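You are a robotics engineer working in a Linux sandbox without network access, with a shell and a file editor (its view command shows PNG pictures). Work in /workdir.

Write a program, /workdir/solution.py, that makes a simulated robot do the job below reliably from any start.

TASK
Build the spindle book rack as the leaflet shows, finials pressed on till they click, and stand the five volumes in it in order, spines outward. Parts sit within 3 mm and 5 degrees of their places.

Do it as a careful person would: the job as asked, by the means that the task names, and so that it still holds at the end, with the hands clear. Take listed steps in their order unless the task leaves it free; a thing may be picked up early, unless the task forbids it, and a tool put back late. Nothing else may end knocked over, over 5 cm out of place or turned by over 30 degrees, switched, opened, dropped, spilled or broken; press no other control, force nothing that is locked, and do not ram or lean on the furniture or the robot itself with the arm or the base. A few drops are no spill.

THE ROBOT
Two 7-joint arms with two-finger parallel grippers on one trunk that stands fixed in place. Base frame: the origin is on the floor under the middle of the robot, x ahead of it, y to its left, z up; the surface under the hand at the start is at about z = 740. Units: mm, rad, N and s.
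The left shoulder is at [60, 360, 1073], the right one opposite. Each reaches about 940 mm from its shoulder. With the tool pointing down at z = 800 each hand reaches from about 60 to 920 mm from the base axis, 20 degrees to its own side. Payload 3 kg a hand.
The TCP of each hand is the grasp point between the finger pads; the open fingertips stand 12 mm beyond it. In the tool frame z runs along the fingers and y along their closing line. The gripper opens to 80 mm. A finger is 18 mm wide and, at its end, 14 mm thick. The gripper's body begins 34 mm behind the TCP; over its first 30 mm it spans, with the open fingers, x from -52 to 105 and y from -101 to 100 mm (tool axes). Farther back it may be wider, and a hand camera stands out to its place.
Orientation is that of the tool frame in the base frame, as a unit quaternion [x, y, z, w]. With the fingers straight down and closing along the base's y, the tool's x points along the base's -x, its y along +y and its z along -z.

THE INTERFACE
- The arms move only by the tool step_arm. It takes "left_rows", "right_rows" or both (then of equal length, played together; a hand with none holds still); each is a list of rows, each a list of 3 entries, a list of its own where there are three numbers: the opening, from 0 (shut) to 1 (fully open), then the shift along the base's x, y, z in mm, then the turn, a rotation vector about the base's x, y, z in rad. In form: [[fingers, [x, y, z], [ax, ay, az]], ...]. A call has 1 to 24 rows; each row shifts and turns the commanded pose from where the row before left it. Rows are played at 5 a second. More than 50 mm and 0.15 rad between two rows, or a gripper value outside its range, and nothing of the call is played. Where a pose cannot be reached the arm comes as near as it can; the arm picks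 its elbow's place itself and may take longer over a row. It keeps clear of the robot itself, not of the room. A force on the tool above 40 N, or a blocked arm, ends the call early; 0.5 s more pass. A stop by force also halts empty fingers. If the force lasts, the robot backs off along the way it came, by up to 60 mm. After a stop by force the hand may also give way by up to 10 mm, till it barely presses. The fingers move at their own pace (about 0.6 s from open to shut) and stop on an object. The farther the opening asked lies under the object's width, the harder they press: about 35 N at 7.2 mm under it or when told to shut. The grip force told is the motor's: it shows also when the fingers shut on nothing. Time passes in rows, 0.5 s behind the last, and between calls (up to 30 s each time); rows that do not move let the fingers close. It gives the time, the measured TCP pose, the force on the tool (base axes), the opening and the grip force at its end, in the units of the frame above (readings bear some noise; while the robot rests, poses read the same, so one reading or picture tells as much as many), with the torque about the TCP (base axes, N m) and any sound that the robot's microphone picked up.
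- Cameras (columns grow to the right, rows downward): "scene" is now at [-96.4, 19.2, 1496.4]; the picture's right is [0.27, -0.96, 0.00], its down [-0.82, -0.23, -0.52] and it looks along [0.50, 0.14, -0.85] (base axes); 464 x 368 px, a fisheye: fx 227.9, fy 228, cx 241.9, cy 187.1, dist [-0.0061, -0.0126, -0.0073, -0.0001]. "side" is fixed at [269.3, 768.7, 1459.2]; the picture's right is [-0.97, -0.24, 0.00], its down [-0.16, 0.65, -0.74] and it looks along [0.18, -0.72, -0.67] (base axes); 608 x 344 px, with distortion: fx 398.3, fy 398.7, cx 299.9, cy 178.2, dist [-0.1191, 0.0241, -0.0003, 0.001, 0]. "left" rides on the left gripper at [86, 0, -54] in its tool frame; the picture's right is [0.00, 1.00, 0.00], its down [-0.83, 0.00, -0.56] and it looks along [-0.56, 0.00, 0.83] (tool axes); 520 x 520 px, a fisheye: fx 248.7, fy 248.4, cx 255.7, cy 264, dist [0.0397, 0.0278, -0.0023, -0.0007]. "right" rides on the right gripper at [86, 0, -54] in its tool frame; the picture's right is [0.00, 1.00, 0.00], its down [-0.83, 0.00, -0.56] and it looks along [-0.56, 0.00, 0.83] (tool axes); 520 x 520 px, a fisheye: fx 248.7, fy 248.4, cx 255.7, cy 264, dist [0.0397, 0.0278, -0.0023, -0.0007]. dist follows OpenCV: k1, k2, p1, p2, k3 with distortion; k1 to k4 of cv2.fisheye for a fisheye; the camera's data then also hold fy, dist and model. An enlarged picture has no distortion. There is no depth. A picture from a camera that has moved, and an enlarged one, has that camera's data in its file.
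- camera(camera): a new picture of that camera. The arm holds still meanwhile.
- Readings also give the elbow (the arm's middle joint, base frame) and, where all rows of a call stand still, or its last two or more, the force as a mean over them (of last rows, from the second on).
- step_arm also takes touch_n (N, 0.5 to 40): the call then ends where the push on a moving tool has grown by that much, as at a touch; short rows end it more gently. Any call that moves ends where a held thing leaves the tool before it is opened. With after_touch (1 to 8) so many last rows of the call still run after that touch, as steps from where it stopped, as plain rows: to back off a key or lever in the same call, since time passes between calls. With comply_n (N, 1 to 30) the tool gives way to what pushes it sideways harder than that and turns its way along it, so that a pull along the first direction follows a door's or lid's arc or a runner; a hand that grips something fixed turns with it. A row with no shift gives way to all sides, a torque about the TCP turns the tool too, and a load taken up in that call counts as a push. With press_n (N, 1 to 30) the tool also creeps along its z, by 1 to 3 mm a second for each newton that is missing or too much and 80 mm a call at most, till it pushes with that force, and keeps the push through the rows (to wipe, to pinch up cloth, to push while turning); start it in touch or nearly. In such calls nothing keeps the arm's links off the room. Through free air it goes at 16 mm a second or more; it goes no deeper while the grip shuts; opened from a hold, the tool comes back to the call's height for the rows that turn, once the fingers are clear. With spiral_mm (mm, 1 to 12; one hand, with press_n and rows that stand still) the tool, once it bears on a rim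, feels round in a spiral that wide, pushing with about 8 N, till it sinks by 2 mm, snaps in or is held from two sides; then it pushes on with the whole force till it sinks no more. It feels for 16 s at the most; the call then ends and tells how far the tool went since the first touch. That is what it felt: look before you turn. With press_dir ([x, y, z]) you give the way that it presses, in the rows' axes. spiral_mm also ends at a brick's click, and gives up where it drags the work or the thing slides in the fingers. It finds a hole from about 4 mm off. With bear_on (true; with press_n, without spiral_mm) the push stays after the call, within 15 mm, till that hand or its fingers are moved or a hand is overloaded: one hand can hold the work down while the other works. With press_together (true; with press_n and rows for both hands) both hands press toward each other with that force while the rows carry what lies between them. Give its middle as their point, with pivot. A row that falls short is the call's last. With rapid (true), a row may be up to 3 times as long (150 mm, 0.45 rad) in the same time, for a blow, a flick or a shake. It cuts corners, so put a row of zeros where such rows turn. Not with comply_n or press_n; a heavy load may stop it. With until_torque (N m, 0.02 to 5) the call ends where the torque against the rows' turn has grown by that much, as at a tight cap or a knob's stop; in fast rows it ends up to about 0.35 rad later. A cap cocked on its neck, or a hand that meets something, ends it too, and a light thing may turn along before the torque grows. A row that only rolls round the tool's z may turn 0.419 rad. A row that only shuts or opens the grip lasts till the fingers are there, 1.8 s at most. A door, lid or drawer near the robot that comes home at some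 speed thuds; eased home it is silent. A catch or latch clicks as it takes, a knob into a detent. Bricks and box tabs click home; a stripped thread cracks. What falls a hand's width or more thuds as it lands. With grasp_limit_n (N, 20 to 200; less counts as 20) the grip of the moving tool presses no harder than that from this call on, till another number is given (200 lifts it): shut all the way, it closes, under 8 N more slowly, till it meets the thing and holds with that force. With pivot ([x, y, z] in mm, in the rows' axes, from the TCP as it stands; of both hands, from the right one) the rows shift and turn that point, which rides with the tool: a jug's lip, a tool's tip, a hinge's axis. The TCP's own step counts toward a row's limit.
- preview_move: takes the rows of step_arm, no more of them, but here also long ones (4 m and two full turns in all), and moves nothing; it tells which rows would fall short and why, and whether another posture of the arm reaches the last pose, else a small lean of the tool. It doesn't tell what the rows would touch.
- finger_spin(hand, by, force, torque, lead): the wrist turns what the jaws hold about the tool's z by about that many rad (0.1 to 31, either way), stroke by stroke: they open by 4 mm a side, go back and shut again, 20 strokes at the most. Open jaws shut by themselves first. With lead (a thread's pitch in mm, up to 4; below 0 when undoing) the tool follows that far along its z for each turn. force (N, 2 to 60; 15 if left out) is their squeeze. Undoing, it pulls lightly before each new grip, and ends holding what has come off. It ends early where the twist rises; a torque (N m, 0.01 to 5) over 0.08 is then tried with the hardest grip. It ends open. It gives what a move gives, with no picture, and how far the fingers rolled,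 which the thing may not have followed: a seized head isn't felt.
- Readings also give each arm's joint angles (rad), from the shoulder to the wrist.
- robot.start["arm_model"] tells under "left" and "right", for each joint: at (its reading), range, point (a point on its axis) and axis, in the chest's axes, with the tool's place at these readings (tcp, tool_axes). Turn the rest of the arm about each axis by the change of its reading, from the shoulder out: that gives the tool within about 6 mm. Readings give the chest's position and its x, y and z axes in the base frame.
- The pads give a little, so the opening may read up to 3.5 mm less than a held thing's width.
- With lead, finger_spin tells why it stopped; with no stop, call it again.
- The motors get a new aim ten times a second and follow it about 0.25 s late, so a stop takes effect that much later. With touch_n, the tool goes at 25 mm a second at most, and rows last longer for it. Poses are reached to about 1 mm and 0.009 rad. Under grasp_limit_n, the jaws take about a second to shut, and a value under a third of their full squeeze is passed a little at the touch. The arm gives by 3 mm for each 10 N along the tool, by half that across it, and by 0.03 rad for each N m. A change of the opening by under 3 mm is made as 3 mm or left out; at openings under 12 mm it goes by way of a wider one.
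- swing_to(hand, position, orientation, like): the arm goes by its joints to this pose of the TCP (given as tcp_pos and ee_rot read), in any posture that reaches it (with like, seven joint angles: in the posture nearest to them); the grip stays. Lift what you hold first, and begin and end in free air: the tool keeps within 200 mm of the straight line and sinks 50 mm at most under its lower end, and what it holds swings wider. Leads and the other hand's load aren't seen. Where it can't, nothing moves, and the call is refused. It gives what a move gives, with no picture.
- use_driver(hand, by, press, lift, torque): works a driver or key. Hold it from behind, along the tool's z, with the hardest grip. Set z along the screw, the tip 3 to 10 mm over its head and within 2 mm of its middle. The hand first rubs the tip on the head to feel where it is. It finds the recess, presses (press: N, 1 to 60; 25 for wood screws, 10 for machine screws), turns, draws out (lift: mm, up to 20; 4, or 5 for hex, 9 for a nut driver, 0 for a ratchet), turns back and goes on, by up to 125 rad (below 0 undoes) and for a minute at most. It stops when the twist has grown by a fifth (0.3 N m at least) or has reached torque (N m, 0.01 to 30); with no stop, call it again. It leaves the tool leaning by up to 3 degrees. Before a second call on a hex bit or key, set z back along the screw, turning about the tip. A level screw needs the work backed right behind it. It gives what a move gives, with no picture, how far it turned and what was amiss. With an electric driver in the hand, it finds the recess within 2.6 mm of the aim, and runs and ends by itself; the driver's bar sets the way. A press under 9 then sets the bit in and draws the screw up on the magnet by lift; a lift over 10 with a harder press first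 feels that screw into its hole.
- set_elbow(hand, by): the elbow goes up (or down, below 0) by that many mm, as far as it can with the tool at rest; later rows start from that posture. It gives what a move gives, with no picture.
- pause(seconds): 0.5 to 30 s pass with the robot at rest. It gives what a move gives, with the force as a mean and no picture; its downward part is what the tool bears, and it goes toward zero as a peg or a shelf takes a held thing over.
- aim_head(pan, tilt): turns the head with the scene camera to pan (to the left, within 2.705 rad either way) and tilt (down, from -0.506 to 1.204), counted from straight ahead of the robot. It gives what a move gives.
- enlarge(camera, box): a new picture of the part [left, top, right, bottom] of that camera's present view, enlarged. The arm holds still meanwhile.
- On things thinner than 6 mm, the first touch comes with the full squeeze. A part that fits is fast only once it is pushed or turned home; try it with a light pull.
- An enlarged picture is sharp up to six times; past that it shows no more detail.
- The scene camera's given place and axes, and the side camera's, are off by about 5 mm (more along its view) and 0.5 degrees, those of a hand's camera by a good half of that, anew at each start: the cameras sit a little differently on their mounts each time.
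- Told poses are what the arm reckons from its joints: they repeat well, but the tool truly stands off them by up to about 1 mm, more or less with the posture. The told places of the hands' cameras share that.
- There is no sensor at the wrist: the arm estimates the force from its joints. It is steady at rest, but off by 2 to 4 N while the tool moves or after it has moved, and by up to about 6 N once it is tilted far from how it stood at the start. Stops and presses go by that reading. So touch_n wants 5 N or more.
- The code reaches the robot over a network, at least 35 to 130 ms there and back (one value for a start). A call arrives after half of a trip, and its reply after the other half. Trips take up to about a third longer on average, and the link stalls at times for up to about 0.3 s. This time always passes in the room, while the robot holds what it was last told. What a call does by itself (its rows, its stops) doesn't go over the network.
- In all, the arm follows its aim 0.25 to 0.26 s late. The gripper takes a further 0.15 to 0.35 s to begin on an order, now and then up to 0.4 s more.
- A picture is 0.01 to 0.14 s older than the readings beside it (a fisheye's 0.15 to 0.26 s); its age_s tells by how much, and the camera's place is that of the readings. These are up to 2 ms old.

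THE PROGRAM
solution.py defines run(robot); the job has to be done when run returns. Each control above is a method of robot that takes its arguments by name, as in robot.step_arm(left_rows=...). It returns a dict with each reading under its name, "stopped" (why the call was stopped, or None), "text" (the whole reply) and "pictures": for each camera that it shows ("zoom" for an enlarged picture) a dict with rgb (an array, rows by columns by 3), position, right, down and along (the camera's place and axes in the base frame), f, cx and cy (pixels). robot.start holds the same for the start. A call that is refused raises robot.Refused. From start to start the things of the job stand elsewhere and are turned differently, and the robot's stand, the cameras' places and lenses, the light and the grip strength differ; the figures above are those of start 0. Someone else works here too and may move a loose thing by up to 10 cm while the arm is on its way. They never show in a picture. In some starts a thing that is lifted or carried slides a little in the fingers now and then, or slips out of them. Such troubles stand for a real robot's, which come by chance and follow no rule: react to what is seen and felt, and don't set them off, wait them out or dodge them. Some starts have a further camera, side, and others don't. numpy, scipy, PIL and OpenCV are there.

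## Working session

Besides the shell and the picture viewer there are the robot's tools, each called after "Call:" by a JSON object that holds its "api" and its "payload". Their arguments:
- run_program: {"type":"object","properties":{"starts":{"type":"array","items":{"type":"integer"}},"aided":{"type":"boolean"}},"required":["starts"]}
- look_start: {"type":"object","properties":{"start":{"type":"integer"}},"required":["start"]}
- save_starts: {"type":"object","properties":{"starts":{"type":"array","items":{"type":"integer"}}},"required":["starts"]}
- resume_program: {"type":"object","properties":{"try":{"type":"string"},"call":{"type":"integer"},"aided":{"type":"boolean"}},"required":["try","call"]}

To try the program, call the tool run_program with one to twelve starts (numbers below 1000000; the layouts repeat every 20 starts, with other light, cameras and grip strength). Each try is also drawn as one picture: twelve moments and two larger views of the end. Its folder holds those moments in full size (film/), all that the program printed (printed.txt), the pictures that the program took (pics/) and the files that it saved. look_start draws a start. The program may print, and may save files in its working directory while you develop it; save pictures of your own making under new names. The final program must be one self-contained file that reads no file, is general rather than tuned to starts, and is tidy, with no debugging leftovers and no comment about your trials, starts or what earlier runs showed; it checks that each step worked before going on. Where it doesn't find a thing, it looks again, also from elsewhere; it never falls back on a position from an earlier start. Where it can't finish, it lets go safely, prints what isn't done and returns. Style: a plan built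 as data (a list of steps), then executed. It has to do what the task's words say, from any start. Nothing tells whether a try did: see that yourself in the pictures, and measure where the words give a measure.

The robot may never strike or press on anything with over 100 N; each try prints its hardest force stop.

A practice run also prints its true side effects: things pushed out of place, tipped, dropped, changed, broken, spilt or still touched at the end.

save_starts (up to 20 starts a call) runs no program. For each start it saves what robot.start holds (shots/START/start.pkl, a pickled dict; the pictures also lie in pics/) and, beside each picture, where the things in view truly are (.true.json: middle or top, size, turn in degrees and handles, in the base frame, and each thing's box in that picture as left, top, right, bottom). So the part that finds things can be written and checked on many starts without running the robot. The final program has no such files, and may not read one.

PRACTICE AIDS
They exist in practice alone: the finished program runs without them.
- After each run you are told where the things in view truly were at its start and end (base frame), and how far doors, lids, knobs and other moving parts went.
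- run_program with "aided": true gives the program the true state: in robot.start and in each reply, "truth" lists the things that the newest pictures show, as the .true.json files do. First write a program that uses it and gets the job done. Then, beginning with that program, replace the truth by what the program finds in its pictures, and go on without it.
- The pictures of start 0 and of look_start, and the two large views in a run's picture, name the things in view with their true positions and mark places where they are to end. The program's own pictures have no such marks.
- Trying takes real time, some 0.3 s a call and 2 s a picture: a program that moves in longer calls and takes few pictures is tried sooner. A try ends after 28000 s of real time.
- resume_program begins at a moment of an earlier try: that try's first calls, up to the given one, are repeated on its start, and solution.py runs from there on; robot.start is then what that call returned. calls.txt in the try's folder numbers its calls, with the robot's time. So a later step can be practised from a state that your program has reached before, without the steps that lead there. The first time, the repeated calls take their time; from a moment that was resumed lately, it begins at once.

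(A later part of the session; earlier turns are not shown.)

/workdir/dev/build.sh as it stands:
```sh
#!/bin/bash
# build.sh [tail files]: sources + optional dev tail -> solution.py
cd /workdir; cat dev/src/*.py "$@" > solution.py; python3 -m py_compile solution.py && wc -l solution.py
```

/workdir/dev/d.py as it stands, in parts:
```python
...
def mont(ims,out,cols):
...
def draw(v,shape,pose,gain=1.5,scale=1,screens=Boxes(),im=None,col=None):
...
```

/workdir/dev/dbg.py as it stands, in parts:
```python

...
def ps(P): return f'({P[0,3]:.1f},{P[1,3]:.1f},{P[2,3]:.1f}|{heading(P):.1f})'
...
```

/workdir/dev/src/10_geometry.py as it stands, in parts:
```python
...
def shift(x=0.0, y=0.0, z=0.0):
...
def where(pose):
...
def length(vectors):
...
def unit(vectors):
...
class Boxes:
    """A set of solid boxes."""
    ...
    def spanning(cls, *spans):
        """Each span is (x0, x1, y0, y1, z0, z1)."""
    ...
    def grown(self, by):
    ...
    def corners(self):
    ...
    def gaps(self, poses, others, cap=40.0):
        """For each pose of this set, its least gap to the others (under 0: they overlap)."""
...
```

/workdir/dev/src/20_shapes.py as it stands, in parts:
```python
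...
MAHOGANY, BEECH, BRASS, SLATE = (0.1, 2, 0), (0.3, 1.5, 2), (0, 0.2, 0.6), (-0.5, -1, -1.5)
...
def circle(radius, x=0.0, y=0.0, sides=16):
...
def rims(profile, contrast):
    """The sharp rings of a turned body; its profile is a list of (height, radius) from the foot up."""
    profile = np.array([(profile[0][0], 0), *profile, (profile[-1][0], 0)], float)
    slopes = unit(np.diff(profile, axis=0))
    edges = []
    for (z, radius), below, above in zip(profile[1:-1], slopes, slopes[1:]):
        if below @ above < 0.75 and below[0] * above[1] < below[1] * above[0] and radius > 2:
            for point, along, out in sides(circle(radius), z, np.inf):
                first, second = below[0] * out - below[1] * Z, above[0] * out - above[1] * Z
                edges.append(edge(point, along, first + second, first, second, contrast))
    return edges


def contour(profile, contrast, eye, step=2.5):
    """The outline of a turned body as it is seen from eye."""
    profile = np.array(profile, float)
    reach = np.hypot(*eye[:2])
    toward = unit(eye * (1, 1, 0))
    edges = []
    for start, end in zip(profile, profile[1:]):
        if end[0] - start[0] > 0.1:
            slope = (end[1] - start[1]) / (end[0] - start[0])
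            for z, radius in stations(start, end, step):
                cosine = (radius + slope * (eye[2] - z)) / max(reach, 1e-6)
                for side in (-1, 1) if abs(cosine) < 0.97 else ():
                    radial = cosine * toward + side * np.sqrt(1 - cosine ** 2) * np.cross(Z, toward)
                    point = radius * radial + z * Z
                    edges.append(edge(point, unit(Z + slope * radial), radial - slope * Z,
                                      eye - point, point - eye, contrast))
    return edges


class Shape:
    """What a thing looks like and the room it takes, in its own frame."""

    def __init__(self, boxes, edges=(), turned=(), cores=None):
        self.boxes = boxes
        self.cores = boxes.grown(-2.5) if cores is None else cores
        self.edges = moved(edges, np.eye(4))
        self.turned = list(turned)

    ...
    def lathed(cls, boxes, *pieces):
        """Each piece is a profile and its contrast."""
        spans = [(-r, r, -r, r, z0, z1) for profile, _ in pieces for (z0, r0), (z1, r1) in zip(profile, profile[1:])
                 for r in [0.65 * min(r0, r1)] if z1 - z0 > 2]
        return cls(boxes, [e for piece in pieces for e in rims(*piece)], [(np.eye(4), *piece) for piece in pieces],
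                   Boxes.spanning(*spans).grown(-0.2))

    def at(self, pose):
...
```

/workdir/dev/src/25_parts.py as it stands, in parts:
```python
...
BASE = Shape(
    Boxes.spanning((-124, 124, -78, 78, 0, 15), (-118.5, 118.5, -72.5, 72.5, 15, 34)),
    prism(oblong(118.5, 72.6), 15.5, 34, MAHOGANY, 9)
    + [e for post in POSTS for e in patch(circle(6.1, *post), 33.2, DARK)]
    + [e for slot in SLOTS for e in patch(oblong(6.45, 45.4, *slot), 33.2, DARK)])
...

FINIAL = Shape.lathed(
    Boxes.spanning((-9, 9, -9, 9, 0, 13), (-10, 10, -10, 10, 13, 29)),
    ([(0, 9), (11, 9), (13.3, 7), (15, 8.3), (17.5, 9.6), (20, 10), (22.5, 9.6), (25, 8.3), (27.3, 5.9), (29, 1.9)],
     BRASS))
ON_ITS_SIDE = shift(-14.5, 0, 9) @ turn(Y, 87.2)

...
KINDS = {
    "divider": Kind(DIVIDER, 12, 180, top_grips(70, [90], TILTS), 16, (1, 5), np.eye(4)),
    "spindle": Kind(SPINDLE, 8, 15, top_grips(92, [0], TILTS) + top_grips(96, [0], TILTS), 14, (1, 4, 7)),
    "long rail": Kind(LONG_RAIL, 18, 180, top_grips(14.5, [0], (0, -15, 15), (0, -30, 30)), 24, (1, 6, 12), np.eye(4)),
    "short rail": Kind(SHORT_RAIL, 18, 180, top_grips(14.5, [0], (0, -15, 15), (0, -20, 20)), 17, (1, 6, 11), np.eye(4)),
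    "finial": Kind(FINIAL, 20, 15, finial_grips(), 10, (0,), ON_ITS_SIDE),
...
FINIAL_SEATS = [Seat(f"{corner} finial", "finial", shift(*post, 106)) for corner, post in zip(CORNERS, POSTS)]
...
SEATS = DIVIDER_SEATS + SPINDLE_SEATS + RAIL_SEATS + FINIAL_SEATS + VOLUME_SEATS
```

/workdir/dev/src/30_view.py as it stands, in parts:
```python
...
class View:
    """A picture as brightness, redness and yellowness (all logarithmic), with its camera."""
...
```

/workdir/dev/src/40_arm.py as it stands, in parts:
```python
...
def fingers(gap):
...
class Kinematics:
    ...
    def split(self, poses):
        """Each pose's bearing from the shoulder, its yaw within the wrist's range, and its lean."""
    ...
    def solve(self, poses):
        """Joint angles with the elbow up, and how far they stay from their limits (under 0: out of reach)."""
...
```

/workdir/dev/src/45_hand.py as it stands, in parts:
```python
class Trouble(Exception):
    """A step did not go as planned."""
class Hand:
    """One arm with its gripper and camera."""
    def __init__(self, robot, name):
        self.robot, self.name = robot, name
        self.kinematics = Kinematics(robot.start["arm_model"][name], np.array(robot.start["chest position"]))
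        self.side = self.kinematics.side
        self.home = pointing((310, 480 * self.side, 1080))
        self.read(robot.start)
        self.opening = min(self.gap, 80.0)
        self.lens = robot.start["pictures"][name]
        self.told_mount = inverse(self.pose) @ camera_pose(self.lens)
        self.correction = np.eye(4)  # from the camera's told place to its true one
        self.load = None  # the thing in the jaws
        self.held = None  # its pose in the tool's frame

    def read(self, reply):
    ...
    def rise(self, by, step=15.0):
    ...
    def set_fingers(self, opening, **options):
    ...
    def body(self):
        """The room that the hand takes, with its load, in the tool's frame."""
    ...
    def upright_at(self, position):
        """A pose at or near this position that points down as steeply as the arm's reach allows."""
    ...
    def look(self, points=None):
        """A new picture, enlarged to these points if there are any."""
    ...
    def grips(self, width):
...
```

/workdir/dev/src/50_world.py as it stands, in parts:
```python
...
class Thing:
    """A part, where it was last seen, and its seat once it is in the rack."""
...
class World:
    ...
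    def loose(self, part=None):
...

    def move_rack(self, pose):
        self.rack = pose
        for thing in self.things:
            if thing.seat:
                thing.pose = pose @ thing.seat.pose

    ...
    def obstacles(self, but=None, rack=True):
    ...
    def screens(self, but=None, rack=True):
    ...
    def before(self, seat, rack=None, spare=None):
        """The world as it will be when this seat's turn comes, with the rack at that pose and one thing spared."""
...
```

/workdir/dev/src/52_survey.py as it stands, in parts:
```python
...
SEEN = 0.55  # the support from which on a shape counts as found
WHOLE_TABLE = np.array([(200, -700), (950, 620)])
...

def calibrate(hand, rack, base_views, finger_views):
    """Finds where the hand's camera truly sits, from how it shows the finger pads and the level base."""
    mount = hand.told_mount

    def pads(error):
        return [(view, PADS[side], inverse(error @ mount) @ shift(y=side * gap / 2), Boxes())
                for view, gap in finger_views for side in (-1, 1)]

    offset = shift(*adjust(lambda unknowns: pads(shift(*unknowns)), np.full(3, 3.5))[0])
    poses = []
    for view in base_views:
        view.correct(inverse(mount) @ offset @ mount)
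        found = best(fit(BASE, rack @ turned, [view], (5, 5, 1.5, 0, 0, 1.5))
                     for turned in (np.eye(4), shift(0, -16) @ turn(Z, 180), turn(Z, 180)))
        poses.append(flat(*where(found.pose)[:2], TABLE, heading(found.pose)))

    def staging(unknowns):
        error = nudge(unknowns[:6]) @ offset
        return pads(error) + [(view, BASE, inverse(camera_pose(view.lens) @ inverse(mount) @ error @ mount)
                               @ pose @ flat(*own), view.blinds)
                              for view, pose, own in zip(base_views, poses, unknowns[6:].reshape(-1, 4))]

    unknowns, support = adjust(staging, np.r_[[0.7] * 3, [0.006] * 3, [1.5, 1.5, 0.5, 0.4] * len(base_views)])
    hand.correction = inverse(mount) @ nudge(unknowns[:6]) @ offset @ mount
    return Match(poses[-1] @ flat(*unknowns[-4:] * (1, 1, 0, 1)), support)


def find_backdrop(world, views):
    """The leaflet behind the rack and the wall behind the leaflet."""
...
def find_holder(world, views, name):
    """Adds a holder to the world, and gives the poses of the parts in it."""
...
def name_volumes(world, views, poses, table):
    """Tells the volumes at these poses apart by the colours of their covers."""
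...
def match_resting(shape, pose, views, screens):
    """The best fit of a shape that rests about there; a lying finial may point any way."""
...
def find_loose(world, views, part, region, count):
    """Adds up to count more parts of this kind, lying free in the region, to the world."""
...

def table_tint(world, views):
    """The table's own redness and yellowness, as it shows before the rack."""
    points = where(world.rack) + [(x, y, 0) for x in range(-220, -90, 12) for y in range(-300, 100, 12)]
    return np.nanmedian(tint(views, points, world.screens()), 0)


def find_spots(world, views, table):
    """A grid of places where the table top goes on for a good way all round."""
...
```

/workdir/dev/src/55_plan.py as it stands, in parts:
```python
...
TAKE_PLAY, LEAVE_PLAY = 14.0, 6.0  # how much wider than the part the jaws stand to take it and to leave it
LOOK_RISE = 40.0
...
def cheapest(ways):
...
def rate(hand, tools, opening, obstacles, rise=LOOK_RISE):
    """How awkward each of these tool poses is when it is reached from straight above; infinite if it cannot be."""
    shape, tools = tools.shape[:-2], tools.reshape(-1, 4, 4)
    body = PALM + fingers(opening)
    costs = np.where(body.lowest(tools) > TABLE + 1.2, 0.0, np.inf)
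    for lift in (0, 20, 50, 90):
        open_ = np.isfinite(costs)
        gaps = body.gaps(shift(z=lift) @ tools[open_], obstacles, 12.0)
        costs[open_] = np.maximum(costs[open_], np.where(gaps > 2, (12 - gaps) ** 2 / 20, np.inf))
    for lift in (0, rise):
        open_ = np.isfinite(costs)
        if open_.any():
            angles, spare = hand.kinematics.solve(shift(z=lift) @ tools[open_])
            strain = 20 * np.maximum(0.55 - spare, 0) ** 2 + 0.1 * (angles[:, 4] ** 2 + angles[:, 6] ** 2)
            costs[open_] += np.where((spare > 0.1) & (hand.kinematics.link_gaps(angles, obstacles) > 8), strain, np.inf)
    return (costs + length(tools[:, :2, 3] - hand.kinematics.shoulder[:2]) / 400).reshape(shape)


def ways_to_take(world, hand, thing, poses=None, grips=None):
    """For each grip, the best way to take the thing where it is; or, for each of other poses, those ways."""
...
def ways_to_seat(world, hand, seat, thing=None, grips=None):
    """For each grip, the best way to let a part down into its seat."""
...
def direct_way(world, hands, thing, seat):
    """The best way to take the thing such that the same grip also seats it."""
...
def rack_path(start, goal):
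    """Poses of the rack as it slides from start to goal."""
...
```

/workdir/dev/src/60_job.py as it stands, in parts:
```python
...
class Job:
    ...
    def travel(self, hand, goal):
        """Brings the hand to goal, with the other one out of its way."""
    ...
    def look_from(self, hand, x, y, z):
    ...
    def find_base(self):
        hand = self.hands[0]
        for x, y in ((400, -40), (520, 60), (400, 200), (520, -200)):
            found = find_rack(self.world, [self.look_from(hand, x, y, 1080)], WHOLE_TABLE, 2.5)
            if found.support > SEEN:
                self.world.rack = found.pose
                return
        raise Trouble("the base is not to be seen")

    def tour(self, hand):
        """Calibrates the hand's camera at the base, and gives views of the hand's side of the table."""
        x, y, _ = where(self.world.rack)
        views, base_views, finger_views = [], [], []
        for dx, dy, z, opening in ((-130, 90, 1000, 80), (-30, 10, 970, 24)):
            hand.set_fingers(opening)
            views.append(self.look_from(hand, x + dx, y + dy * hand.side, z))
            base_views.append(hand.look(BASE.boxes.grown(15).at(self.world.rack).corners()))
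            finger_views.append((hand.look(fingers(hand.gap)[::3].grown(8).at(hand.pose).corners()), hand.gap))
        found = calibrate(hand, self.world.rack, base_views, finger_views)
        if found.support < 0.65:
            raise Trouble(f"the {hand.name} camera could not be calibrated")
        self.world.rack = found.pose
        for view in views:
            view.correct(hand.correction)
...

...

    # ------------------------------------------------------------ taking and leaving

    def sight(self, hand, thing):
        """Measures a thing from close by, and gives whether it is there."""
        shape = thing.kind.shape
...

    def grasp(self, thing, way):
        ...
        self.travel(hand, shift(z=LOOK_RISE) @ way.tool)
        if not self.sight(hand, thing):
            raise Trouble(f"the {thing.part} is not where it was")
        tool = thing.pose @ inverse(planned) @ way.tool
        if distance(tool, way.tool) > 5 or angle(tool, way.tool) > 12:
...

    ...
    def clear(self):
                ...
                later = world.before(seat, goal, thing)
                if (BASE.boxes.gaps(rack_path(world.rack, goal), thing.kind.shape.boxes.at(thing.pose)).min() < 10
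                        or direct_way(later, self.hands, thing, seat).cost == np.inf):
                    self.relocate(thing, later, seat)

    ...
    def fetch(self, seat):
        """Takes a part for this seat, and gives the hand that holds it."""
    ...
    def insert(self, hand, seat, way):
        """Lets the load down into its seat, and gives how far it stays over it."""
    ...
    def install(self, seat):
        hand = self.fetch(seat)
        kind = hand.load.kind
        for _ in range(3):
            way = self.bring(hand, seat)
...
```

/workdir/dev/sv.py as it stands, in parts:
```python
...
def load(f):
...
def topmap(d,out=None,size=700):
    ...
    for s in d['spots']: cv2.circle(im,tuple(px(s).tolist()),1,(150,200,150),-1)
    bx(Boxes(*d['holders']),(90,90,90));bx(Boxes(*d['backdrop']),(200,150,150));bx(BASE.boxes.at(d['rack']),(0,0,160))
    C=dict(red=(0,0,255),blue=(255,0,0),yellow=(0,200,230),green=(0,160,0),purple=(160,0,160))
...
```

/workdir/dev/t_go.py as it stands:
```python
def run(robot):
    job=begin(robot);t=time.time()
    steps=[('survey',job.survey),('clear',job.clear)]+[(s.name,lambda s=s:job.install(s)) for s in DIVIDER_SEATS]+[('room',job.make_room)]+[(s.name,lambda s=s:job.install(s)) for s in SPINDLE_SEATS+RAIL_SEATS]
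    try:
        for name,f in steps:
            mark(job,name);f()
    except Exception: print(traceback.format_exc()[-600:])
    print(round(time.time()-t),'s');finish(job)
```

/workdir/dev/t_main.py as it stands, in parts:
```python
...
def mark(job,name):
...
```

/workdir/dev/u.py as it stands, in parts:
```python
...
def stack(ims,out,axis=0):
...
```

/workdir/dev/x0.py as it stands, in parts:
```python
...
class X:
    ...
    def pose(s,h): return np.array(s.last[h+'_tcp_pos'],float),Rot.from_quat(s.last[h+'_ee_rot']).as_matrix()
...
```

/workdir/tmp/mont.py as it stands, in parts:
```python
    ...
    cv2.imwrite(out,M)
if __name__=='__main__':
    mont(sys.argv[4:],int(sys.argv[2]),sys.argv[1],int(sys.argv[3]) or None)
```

Call:
{"api": "run_program", "payload": {"starts": [51,42]}}

```text
start 51: the program ran to its end; ended at 155 s after 72 calls; force stops 0; side effects: none; picture: runs/014_start51/film.png
truly, at the start (base frame, mm): rack base middle [766.0, 12.0, 757.0], turned -95.0 degrees; spindle middle [845.0, -160.0, 796.0], turned 0.0 degrees; spindle middle [845.0, -210.0, 796.0], turned 0.0 degrees; spindle middle [845.0, -260.0, 796.0], turned 0.0 degrees; spindle middle [845.0, -310.0, 796.0], turned 0.0 degrees; long rail middle [634.0, -32.0, 747.0], turned -98.0 degrees; short rail middle [569.0, -101.0, 747.0], turned 179.0 degrees; short rail middle [506.0, 39.0, 747.0], turned -175.0 degrees; divider middle [740.0, -169.0, 784.0], turned -86.0 degrees; divider middle [744.0, -216.0, 784.0], turned -86.0 degrees; divider middle [747.0, -264.0, 784.0], turned -86.0 degrees; divider middle [750.0, -312.0, 784.0], turned -86.0 degrees; red volume middle [813.0, 331.0, 817.0], turned -90.0 degrees; blue volume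 middle [677.0, 232.0, 817.0], turned -90.0 degrees; yellow volume middle [813.0, 265.0, 817.0], turned -90.0 degrees; green volume middle [813.0, 199.0, 817.0], turned -90.0 degrees
truly, at the end (base frame, mm): rack base middle [766.0, 12.0, 757.0], turned -95.0 degrees; spindle middle [845.0, -160.0, 796.0], turned 0.0 degrees; spindle middle [845.0, -210.0, 796.0], turned 0.0 degrees; spindle middle [845.0, -260.0, 796.0], turned 0.0 degrees; spindle middle [845.0, -310.0, 796.0], turned 0.0 degrees; long rail middle [653.0, -490.0, 747.0], turned 180.0 degrees; short rail middle [590.0, -581.0, 747.0], turned 60.0 degrees; short rail middle [506.0, 39.0, 747.0], turned -175.0 degrees; divider middle [740.0, -169.0, 784.0], turned -86.0 degrees; divider middle [744.0, -216.0, 784.0], turned -86.0 degrees; divider middle [747.0, -264.0, 784.0], turned -86.0 degrees; divider middle [750.0, -312.0, 784.0], turned -86.0 degrees; red volume middle [813.0, 331.0, 817.0], turned -90.0 degrees; blue volume middle [677.0, 232.0, 817.0], turned -90.0 degrees; yellow volume middle [813.0, 265.0, 817.0], turned -90.0 degrees; green volume middle [813.0, 199.0, 817.0], turned -90.0 degrees
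ne 1415, in clear
    self.relocate(thing, later, seat)
    ~~~~~~~~~~~~~^^^^^^^^^^^^^^^^^^^^
  File "solution.py", line 1556, in g
    try: r=f(*a,**k)
           ~^^^^^^^^
  File "solution.py", line 1351, in relocate
    self.take(thing, take)
    ~~~~~~~~~^^^^^^^^^^^^^
  File "solution.py", line 1331, in take
    self.grasp(thing, way)
    ~~~~~~~~~~^^^^^^^^^^^^
  File "solution.py", line 1556, in g
    try: r=f(*a,**k)
           ~^^^^^^^^
  File "solution.py", line 1318, in grasp
    raise Trouble(f"the {thing.part} is not where it was")
<run_path>.Trouble: the finial is not where it was

87 s

start 42: the program ran to its end; ended at 88 s after 43 calls; force stops 0; side effects: none; picture: runs/014_start42/film.png
truly, at the start (base frame, mm): rack base middle [727.0, 135.0, 757.0], turned -90.0 degrees; spindle middle [795.0, -60.0, 796.0], turned 0.0 degrees; spindle middle [795.0, -110.0, 796.0], turned 0.0 degrees; spindle middle [795.0, -160.0, 796.0], turned 0.0 degrees; spindle middle [795.0, -210.0, 796.0], turned 0.0 degrees; long rail middle [506.0, -25.0, 747.0], turned 89.0 degrees; short rail middle [494.0, 235.0, 747.0], turned 8.0 degrees; short rail middle [457.0, -10.0, 747.0], turned -179.0 degrees; divider middle [675.0, -48.0, 784.0], turned -87.0 degrees; divider middle [678.0, -96.0, 784.0], turned -87.0 degrees; divider middle [680.0, -144.0, 784.0], turned -87.0 degrees; divider middle [682.0, -192.0, 784.0], turned -87.0 degrees; red volume middle [746.0, 451.0, 817.0], turned -86.0 degrees; blue volume middle [617.0, 344.0, 817.0], turned -86.0 degrees; yellow volume middle [750.0, 385.0, 817.0], turned -86.0 degrees; green volume middle [754.0, 319.0, 817.0], turned -86.0 degrees
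truly, at the end (base frame, mm): rack base middle [727.0, 135.0, 757.0], turned -90.0 degrees; spindle middle [795.0, -60.0, 796.0], turned 0.0 degrees; spindle middle [795.0, -110.0, 796.0], turned 0.0 degrees; spindle middle [795.0, -160.0, 796.0], turned 0.0 degrees; spindle middle [795.0, -210.0, 796.0], turned 0.0 degrees; long rail middle [506.0, -25.0, 747.0], turned 89.0 degrees; short rail middle [494.0, 235.0, 747.0], turned 8.0 degrees; short rail middle [457.0, -10.0, 747.0], turned -179.0 degrees; divider middle [675.0, -48.0, 784.0], turned -87.0 degrees; divider middle [678.0, -96.0, 784.0], turned -87.0 degrees; divider middle [680.0, -144.0, 784.0], turned -87.0 degrees; divider middle [682.0, -192.0, 784.0], turned -87.0 degrees; red volume middle [746.0, 451.0, 817.0], turned -86.0 degrees; blue volume middle [617.0, 344.0, 817.0], turned -86.0 degrees; yellow volume middle [750.0, 385.0, 817.0], turned -86.0 degrees; green volume middle [754.0, 319.0, 817.0], turned -86.0 degrees
ear
    self.relocate(thing, later, seat)
    ~~~~~~~~~~~~~^^^^^^^^^^^^^^^^^^^^
  File "solution.py", line 1556, in g
    try: r=f(*a,**k)
           ~^^^^^^^^
  File "solution.py", line 1351, in relocate
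    self.take(thing, take)
    ~~~~~~~~~^^^^^^^^^^^^^
  File "solution.py", line 1331, in take
    self.grasp(thing, way)
    ~~~~~~~~~~^^^^^^^^^^^^
  File "solution.py", line 1556, in g
    try: r=f(*a,**k)
           ~^^^^^^^^
  File "solution.py", line 1321, in grasp
    raise Trouble(f"the {thing.part} lies otherwise than it did")
<run_path>.Trouble: the finial lies otherwise than it did

60 s
```

```bash
cd /workdir; cat > dev/r.py <<'E'
from sv import *
import os
def rd(tag):
    g=sorted(glob.glob(f'/workdir/runs/{tag}*'));return g[-1]
def rec(tag):
    d=pickle.load(open(rd(tag)+'/rec.pkl','rb'));d['V']={}
    class L(dict):
        def __missing__(s,c):
            x=next(x for x in d['views'] if x['call']==c)
            x['pic']['rgb']=cv2.imdecode(np.frombuffer(x['png'],np.uint8),1)
            v=View(x['pic'],np.eye(4),Boxes(x['bp'],x['bh']));v.pose=x['pose'];v.eye=where(v.pose);v.tool=x['tool'];v.gap=x['gap'];v.call=c;v.hand=x['hand'];s[c]=v;return v
    d['V']=L();return d
def overlay(d,c,gain=1.4,dots=True):
    im=np.clip(d['V'][c].lens['rgb'][:,:,::-1]*gain,0,255).astype(np.uint8).copy();k=0
    for call,who,s,pts,known in d['fits']:
        if call==c:
            col=[(0,255,0),(255,0,255),(0,255,255)][k%3];k+=1
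            if dots:
                for p,kn in zip(pts,known): cv2.circle(im,tuple((p*8).round().astype(int).tolist()),8,col if kn else(255,255,0),-1,cv2.LINE_AA,3)
            cv2.putText(im,f'{who} {s:.2f}',(4,16+16*k),0,.5,col)
    cv2.putText(im,f'#{c}',(4,16),0,.55,(255,255,255),2);return im
def mkworld(d,name):
    s=[s for n,s in d['states'] if n==name][-1] if isinstance(name,str) else d['states'][name][1]
    class R:start=d['start']
    W=World();hands=[Hand(R,'right'),Hand(R,'left')]
    W.rack=s['rack'];W.leaflet=s['leaflet'];W.spots=s['spots'];W.backdrop=Boxes(*s['backdrop']);W.__dict__.update(s['extra'])
    W.holders=Shape(Boxes(*s['holders'][0]),s['hedges'],cores=Boxes(*s['holders'][1]))
    W.things=[Thing(p,P,None if k is None else SEATS[k]) for p,P,k in s['things']]
    for h,x in zip(hands,s['hands']): h.correction=x['correction']
    return W,hands
def wmap(W,size=500): return topmap(dict(spots=W.spots,holders=(W.holders.boxes.poses,W.holders.boxes.halves),backdrop=(W.backdrop.poses,W.backdrop.halves),rack=W.rack,things=[(t.part,t.pose) for t in W.things]),size=size)
if __name__=='__main__':
    ims=[]
    for a in sys.argv[1:]:
        if '_' in a: d=rec(a)
        elif a.startswith('map'): ims.append(cv2.resize(wmap(mkworld(d,int(a[3:] or -1))[0],720),(520,360),interpolation=cv2.INTER_AREA))
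        elif a.endswith('n'): ims.append(overlay(d,int(a[:-1]),dots=False))
        else: ims.append(overlay(d,int(a)))
    mont(ims,'/workdir/tmp/o.png',min(len(ims),3))
E
cat > dev/res.py <<'E'
# res.py RUN STEPNAME -> dev/resume.py with the embedded state; prints the call number
import pickle,glob,sys,zlib,base64
run=sorted(glob.glob(f'/workdir/runs/{sys.argv[1]}*'))[-1];d=pickle.load(open(run+'/rec.pkl','rb'))
s=[s for n,s in d['states'] if n==sys.argv[2]][-1]
open('/workdir/dev/resume.py','w').write(f"RESUME={base64.b64encode(zlib.compress(pickle.dumps(dict(state=s,start=d['start']))))!r}\nFROM={sys.argv[2]!r}\n")
print(run.split('/')[-1],s['call'])
E
sed -n '/clear/,$p' runs/014_start51/log.txt; sed -n '/clear/,$p' runs/014_start42/log.txt; tail -3 runs/014_start51/calls.txt; grep -c . runs/014_start51/calls.txt
```

```text
#38 clear
 #38 roomy_pose
  -> (744.9,0.7,740.0|-95.1)  
 #38 relocate long rail(632.9,-33.0,739.7|82.3) back rail
  #38 detour long rail(632.9,-33.0,739.7|82.3) back rail
   -> (Way[right c1.8 [633.0, -33.0, 754.0] yaw82 lean[0.0, 0.0] rel0.0],Way[right c1.5 [650.0, -490.0, 754.0] yaw-0 lean[0.0, 0.0] rel0.0])  
  #38 grasp long rail(632.9,-33.0,739.7|82.3) Way[right c1.8 [633.0, -33.0, 754.0] yaw82 lean[0.0, 0.0] rel0.0]
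   fit match_resting @43 s0.83 d[1.0, -0.2, 0.6] r[0.0, 0.0, -0.1]
   -> None gap17.2 
   #50 step_arm {'touch_n': 6} STOP stopped in row 5 (right hand): the force on the tool changed by as much as was asked; the commanded pose now lies on the row's line, as far along as the tool got SOUND None
  fit match_resting @53 s0.77 d[3.1, 0.6, 0.9] r[0.0, 0.0, 0.2]
 #53 relocate short rail(568.1,-101.3,739.3|89.3) left rail
  #53 detour short rail(568.1,-101.3,739.3|89.3) left rail
   -> (Way[right c1.7 [568.0, -101.0, 754.0] yaw89 lean[0.0, 0.0] rel0.0],Way[right c1.4 [590.0, -580.0, 754.0] yaw-30 lean[0.0, 0.0] rel0.0])  
  #53 grasp short rail(568.1,-101.3,739.3|89.3) Way[right c1.7 [568.0, -101.0, 754.0] yaw89 lean[0.0, 0.0] rel0.0]
   fit match_resting @57 s0.89 d[1.2, 0.1, -0.1] r[0.0, 0.0, 0.1]
   -> None gap17.4 
  fit match_resting @68 s0.86 d[1.0, -1.1, -0.6] r[0.0, 0.0, 0.1]
 #68 relocate finial(621.5,-396.6,748.1|132.4) back left finial
  #68 detour finial(621.5,-396.6,748.1|132.4) back left finial
   -> (Way[right c3.5 [608.0, -382.0, 754.0] yaw-48 lean[0.0, -0.0] rel0.0],Way[right c3.6 [560.0, -136.0, 754.0] yaw90 lean[0.0, -0.0] rel0.0])  
  #68 grasp finial(621.5,-396.6,748.1|132.4) Way[right c3.5 [608.0, -382.0, 754.0] yaw-48 lean[0.0, -0.0] rel0.0]
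   fit match_resting @72 s0.04 d[-2.7, -0.8, -0.0] r[0.0, 0.0, 2.2]
   !! the finial is not where it was
  !! the finial is not where it was
 !! the finial is not where it was
#38 clear
 #38 roomy_pose
  -> (695.8,134.0,740.0|-89.8)  
 #38 relocate finial(504.0,-255.3,748.1|102.0) back left finial
  #38 detour finial(504.0,-255.3,748.1|102.0) back left finial
   -> (Way[right c3.6 [500.0, -236.0, 754.0] yaw102 lean[0.0, -0.0] rel0.0],Way[right c3.8 [497.0, -215.0, 754.0] yaw120 lean[0.0, -0.0] rel0.0])  
  #38 grasp finial(504.0,-255.3,748.1|102.0) Way[right c3.6 [500.0, -236.0, 754.0] yaw102 lean[0.0, -0.0] rel0.0]
   fit match_resting @43 s0.85 d[-1.0, -0.8, 0.2] r[0.0, 0.0, -23.7]
   !! the finial lies otherwise than it did
  !! the finial lies otherwise than it did
 !! the finial lies otherwise than it did
70 150.1 s step_arm
71 155.2 s step_arm
72 155.3 s enlarge
72
```

```bash
cd /workdir; python3 dev/r.py 014_start51 53 68 72 014_start42 43 map 014_start51 map
```

```text
(no output)
```

View /workdir/tmp/o.png

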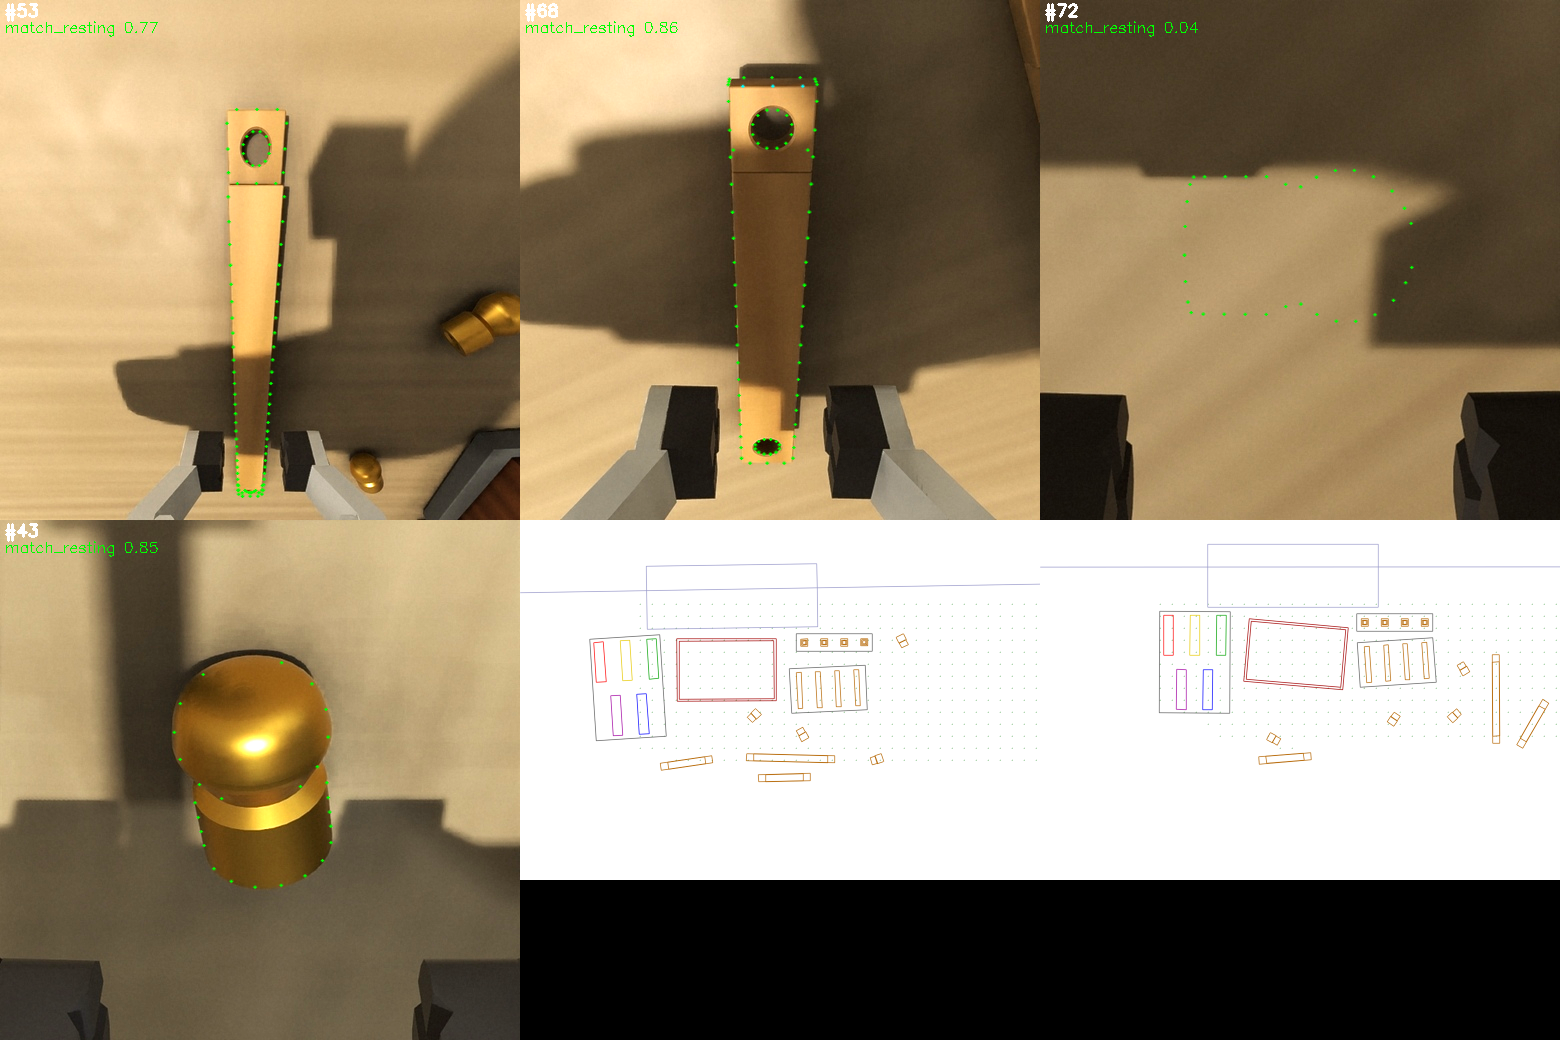

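```bash
cd /workdir; python3 - <<'E'
p='dev/src/20_shapes.py';s=open(p).read()
a=s.index('def contour');b=s.index('class Shape')
s=s[:a]+'''def contour(profile, contrast, eye, step=2.5):
    """The outline of a turned body as it is seen from eye."""
    heights, radii = np.transpose(profile)
    z = np.arange(heights[0] + 0.3, heights[-1] - 0.1, 0.1)
    radius = np.interp(z, heights, radii)
    slope = np.gradient(radius, z)
    cosine = (radius + slope * (eye[2] - z)) / max(np.hypot(*eye[:2]), 1e-6)
    z, radius, slope, cosine = (values[np.abs(cosine) < 0.995, None] for values in (z, radius, slope, cosine))
    toward = unit(eye * (1, 1, 0))
    edges = []
    for side in (-1, 1):
        radial = cosine * toward + side * np.sqrt(1 - cosine ** 2) * np.cross(Z, toward)
        points, outs = radius * radial + z * Z, radial - slope * Z
        walked = np.cumsum(length(np.cross(np.diff(points, axis=0, prepend=points[:1]), unit(eye))))
        some = np.unique(walked // step, return_index=True)[1]
        points, outs = points[some], outs[some]
        edges.append(np.stack([points, unit(np.cross(outs, eye - points)), outs, eye - points, points - eye,
                               np.tile(contrast, (len(some), 1))], 1))
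    return np.concatenate(edges)


'''+s[b:]
s=s.replace("below @ above < 0.75","below @ above < 0.8")
open(p,'w').write(s)

p='dev/src/25_parts.py';s=open(p).read()
a=s.index('FINIAL = Shape.lathed(');b=s.index('ON_ITS_SIDE =')
s=s[:a]+'''FINIAL = Shape.lathed(
    Boxes.spanning((-9, 9, -9, 9, 0, 13), (-10, 10, -10, 10, 13, 29)),
    ([(0, 9), (11, 9), (13.2, 6.8)] + [(20 + 9 * np.sin(a), 10 * np.cos(a)) for a in np.linspace(-0.8, 1.5, 40)], BRASS))
'''+s[b:]
open(p,'w').write(s)

p='dev/src/20_shapes.py';s=open(p).read()
s=s.replace('''        spans = [(-r, r, -r, r, z0, z1) for profile, _ in pieces for (z0, r0), (z1, r1) in zip(profile, profile[1:])
                 for r in [0.65 * min(r0, r1)] if z1 - z0 > 2]
''','''        heights, radii = np.concatenate([profile for profile, _ in pieces]).T
        levels = np.linspace(heights[0], heights[-1], 6)
        spans = [(-r, r, -r, r, z0, z1) for z0, z1 in zip(levels, levels[1:])
                 for r in [0.65 * np.interp(np.linspace(z0, z1), heights, radii).min()]]
''')
open(p,'w').write(s)

p='dev/src/50_world.py';s=open(p).read()
s=s.replace('''    def move_rack(self''','''    def missing(self, part):
        return sum(seat.part == part for seat in SEATS) - sum(thing.part == part for thing in self.things)

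    def move_rack(self''')
open(p,'w').write(s)

p='dev/src/60_job.py';s=open(p).read()
a=s.index('    def tour(');b=s.index('    # ------------------------------------------------------------ taking and leaving')
s=s[:a]+'''    def calibrate(self, hand):
        x, y, _ = where(self.world.rack)
        base_views, finger_views = [], []
        for dx, dy, z, opening in ((-130, 90, 1000, 80), (-30, 10, 970, 24)):
            hand.set_fingers(opening)
            self.travel(hand, hand.upright_at((x + dx, y + dy * hand.side, z)))
            base_views.append(hand.look(BASE.boxes.grown(15).at(self.world.rack).corners()))
            finger_views.append((hand.look(fingers(hand.gap)[::3].grown(8).at(hand.pose).corners()), hand.gap))
        found = calibrate_camera(hand, self.world.rack, base_views, finger_views)
        if found.support < 0.65:
            raise Trouble(f"the {hand.name} camera could not be calibrated")
        self.world.rack = found.pose

    def tour(self, hand):
        """Views of the hand's side of the table."""
        x, y, _ = where(self.world.rack)
        hand.set_fingers(80)
        stations = ([(-20, 20), (-130, 90), (-10, 260), (-240, 150)] if hand.side > 0 else
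                    [(-20, -20), (-130, -90), (-10, -250), (-20, -440), (-200, -420), (-240, -150)])
        return [self.look_from(hand, x + dx, y + dy, 1000) for dx, dy in stations]

    def survey(self):
        world = self.world = World()
        self.find_base()
        tours = []
        for hand in self.hands:
            self.calibrate(hand)
            tours.append(self.tour(hand))
        right, left = tours
        for part in ("divider", "spindle"):
            world.things += [Thing(part, pose) for pose in find_holder(world, right, part)]
        world.things += name_volumes(world, left, find_holder(world, left, "volume"), table_tint(world, left))
        find_backdrop(world, right[:3] + left[:2])
        find_missing(world, right + left)
        find_spots(world, right + left, table_tint(world, right + left))

    def look_round(self):
        """Checks all that is known of the loose parts, and looks for those that are missing."""
        world = self.world
        views = [view for hand in self.hands for view in self.tour(hand)]
        for thing in world.loose():
            found = match_resting(thing.kind.shape, thing.pose, views, world.screens(thing))
            if found.support > 0.4:
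                thing.pose = found.pose
            else:
                world.things.remove(thing)
        find_missing(world, views)

    def recover(self):
        """Gets the hands clear after a trouble, and finds out how things stand."""
        world = self.world
        for hand in self.hands:
            if hand.load and not hand.grips(hand.load.kind.width):
                world.things.remove(hand.load)
                hand.load = None
            if not hand.load and hand.opening == 0:
                hand.set_fingers(hand.gap + TAKE_PLAY)
            if hand.body().gaps(hand.pose, world.obstacles(hand.load))[0] < 10:
                hand.rise(LOOK_RISE)
        if any(map(world.missing, KINDS)) and not any(hand.load for hand in self.hands):
            self.look_round()

    def attempt(self, step, *arguments):
        for tries_left in range(5, -1, -1):
            try:
                return step(*arguments)
            except Trouble:
                if not tries_left:
                    raise
                self.recover()

'''+s[b:]
s=s.replace('''        if not self.sight(hand, thing):
            raise Trouble(f"the {thing.part} is not where it was")
''','''        self.sight(hand, thing)
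''')
s=s.replace('''        """Measures a thing from close by, and gives whether it is there."""''','''        """Measures a thing from close by."""''')
s=s.replace('''        if found.support > SEEN:
            thing.pose = found.pose
        return found.support > SEEN

    def grasp''','''        if found.support < SEEN:
            if not thing.seat:
                self.world.things.remove(thing)
            raise Trouble(f"the {thing.part} is not where it was")
        thing.pose = found.pose

    def grasp''')
s=s.replace('''        if not self.sight(hand, thing):
            raise Trouble(f"the {thing.part} did not stay where it was laid")
''','''        self.sight(hand, thing)
''')
s=s.replace('''                if (BASE.boxes.gaps(rack_path(world.rack, goal), thing.kind.shape.boxes.at(thing.pose)).min() < 10
                        or direct_way(later, self.hands, thing, seat).cost == np.inf):
''','''                if (BASE.boxes.gaps(rack_path(world.rack, goal), thing.kind.shape.boxes.at(thing.pose)).min() < 10
                        or cheapest(way for hand in self.hands for way in ways_to_take(later, hand, thing)).cost > 8):
''')
s=s.replace('''        hand = self.fetch(seat)
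        kind = hand.load.kind
''','''        hand = next((hand for hand in self.hands if hand.load), None) or self.fetch(seat)
        kind = hand.load.kind
''')
open(p,'w').write(s)

p='dev/src/52_survey.py';s=open(p).read()
s=s.replace('def calibrate(','def calibrate_camera(')
s=s.replace('''def table_tint''','''def find_missing(world, views):
    for part, kind in KINDS.items():
        if world.missing(part) and kind.rest is not None:
            find_loose(world, views, part, WHOLE_TABLE, world.missing(part))


def table_tint''')
open(p,'w').write(s)

p='dev/t_go.py';s=open(p).read()
s=s.replace("mark(job,name);f()","if globals().get('FROM') and name!=FROM and not STATES: continue\n            mark(job,name);job.attempt(f)")
s=s.replace("[-600:]","[-300:]")
open(p,'w').write(s)
E
cat > tmp/t4.py <<'E'
import sys,time;sys.path.insert(0,'/workdir/dev')
from r import *
d=rec('014_start42');W,hands=mkworld(d,'end');th=min(W.loose('finial'),key=lambda t:length(where(t.pose)[:2]-(504,-255)))
v=d['V'][43];t=time.time();m=match_resting(FINIAL,th.pose,[v],Boxes());print(time.time()-t,m.support,ps(m.pose))
ims=[draw(v,FINIAL,m.pose)]
vs=[d['V'][x['call']] for x in d['views'] if x['pic'].get('model')=='fisheye'][1:]
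for th in W.loose('finial'):
    m=match_resting(FINIAL,th.pose,vs,W.screens(th));print(ps(th.pose),ps(m.pose),m.support)
d=rec('014_start51');W,hands=mkworld(d,'clear');th=min(W.loose('finial'),key=lambda t:length(where(t.pose)[:2]-(621,-396)))
v=d['V'][53];m=match_resting(FINIAL,th.pose,[v],Boxes());print(m.support,ps(m.pose),ps(th.pose));ims.append(draw(v,FINIAL,m.pose,scale=2)[500:900,700:])
mont(ims,'tmp/o.png',2)
later=W.before(FINIAL_SEATS[0],shift(-20,-10)@W.rack,th)
for h in hands:
    print([round(w.cost,1) for w in ways_to_take(later,h,th)][:6],[round(w.cost,1) for w in ways_to_seat(later,h,FINIAL_SEATS[0],th)][:6])
    for g in th.kind.grips[:4]: print(h.kinematics.solve(th.pose@g.pose))
E
python3 tmp/t4.py
```

```text
0.1146857738494873 0.7448117733001709 (497.3,-227.7,748.6|-71.9)
(497.3,-227.7,748.4|-71.7) (504.1,-255.8,747.8|101.0) 0.6721158708844867
(577.4,-48.4,749.8|-150.5) (576.0,-47.2,750.4|-135.8) 0.6304913346708958
(601.5,75.5,748.4|-46.1) (601.5,75.2,748.5|-45.3) 0.6560350468891873
(785.5,-311.5,748.9|25.6) (786.0,-312.4,748.1|27.9) 0.5930516325085369
0.6329810234808153 (622.5,-393.7,747.8|134.4) (621.5,-396.6,748.1|132.4)
[np.float64(inf), np.float64(inf), np.float64(inf), np.float64(inf), np.float64(4.5), np.float64(inf)] [np.float64(4.4), np.float64(6.5), np.float64(inf), np.float64(9.4), np.float64(inf), np.float64(inf)]
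(array([[ 0.09,  0.6 , -0.03,  2.2 , -1.92,  0.65, -0.43]]), array([0.84]))
(array([[-0.04,  0.59, -0.01,  2.17, -1.62,  0.36,  2.08]]), array([-1.]))
(array([[ 0.03,  0.59, -0.03,  2.18, -1.82,  0.5 , -0.57]]), array([0.86]))
(array([[-0.02,  0.59, -0.07,  2.18, -1.38,  0.26,  2.08]]), array([-1.]))
[np.float64(inf), np.float64(inf), np.float64(inf), np.float64(inf), np.float64(inf), np.float64(inf)] [np.float64(4.9), np.float64(4.2), np.float64(inf), np.float64(3.9), np.float64(inf), np.float64(inf)]
(array([[ 0.96,  1.65, -0.1 ,  0.62, -0.11,  0.24, -2.87]]), array([-1.]))
(array([[ 0.95,  1.46, -0.03,  0.62, -0.06,  0.59,  0.16]]), array([-1.]))
(array([[ 0.96,  1.54, -0.06,  0.62, -0.08,  0.38, -2.93]]), array([-1.]))
(array([[ 0.95,  1.51, -0.02,  0.62, -0.04,  0.82,  0.14]]), array([-1.]))
```

View /workdir/tmp/o.png

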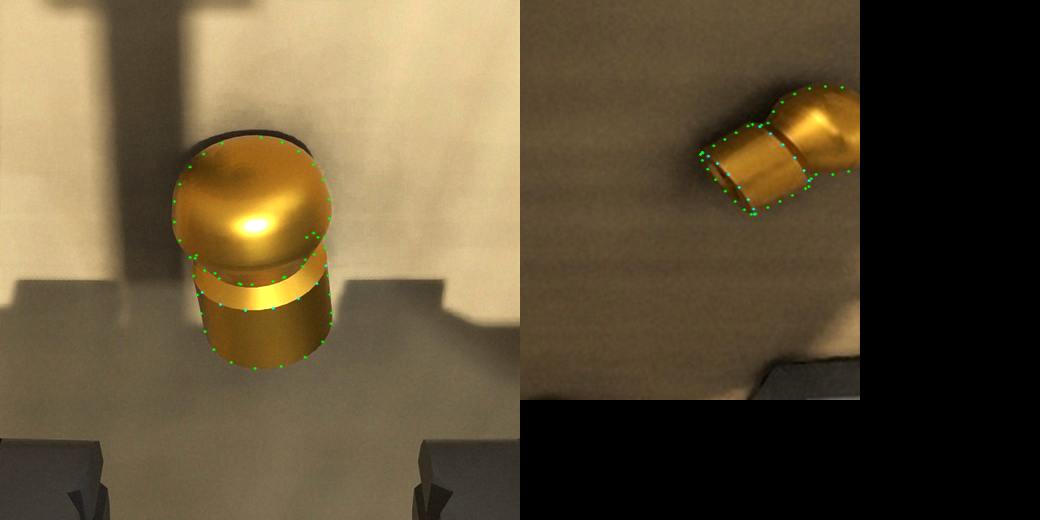

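```bash
cd /workdir; sed -i 's/body.lowest(tools) > TABLE + 1.2/body.lowest(tools) > TABLE - 1/' dev/src/55_plan.py; dev/build.sh dev/dbg.py dev/t_main.py dev/t_go.py
```

```text
1660 solution.py
```

Call:
{"api": "run_program", "payload": {"starts": [42]}}

```text
start 42: the program ran to its end; ended at 222 s after 113 calls; force stops 0; side effects: rack divider0 is still touched; picture: runs/015_start42/film.png
truly, at the start (base frame, mm): rack base middle [727.0, 135.0, 757.0], turned -90.0 degrees; spindle middle [795.0, -60.0, 796.0], turned 0.0 degrees; spindle middle [795.0, -110.0, 796.0], turned 0.0 degrees; spindle middle [795.0, -160.0, 796.0], turned 0.0 degrees; spindle middle [795.0, -210.0, 796.0], turned 0.0 degrees; long rail middle [506.0, -25.0, 747.0], turned 89.0 degrees; short rail middle [494.0, 235.0, 747.0], turned 8.0 degrees; short rail middle [457.0, -10.0, 747.0], turned -179.0 degrees; divider middle [675.0, -48.0, 784.0], turned -87.0 degrees; divider middle [678.0, -96.0, 784.0], turned -87.0 degrees; divider middle [680.0, -144.0, 784.0], turned -87.0 degrees; divider middle [682.0, -192.0, 784.0], turned -87.0 degrees; red volume middle [746.0, 451.0, 817.0], turned -86.0 degrees; blue volume middle [617.0, 344.0, 817.0], turned -86.0 degrees; yellow volume middle [750.0, 385.0, 817.0], turned -86.0 degrees; green volume middle [754.0, 319.0, 817.0], turned -86.0 degrees
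truly, at the end (base frame, mm): rack base middle [727.0, 135.0, 757.0], turned -90.0 degrees; spindle middle [795.0, -60.0, 796.0], turned 0.0 degrees; spindle middle [795.0, -110.0, 796.0], turned 0.0 degrees; spindle middle [795.0, -160.0, 796.0], turned 0.0 degrees; spindle middle [795.0, -210.0, 796.0], turned 0.0 degrees; long rail middle [506.0, -25.0, 747.0], turned 89.0 degrees; short rail middle [494.0, 235.0, 747.0], turned 8.0 degrees; short rail middle [457.0, -10.0, 747.0], turned -179.0 degrees; divider middle [722.0, 193.0, 827.0], turned -90.0 degrees; divider middle [678.0, -96.0, 784.0], turned -87.0 degrees; divider middle [680.0, -144.0, 784.0], turned -87.0 degrees; divider middle [682.0, -192.0, 784.0], turned -87.0 degrees; red volume middle [746.0, 451.0, 817.0], turned -86.0 degrees; blue volume middle [617.0, 344.0, 817.0], turned -86.0 degrees; yellow volume middle [750.0, 385.0, 817.0], turned -86.0 degrees; green volume middle [754.0, 319.0, 817.0], turned -86.0 degrees
m(hand, seat, way)
    ~~~~~~~~^^^^^^^^^^^^^^^^^
  File "solution.py", line 1606, in g
    try: r=f(*a,**k)
           ~^^^^^^^^
  File "solution.py", line 1510, in aim
    raise Trouble(f"the {thing.part} is not to be seen in the jaws")
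<run_path>.Trouble: the divider is not to be seen in the jaws

117 s
```

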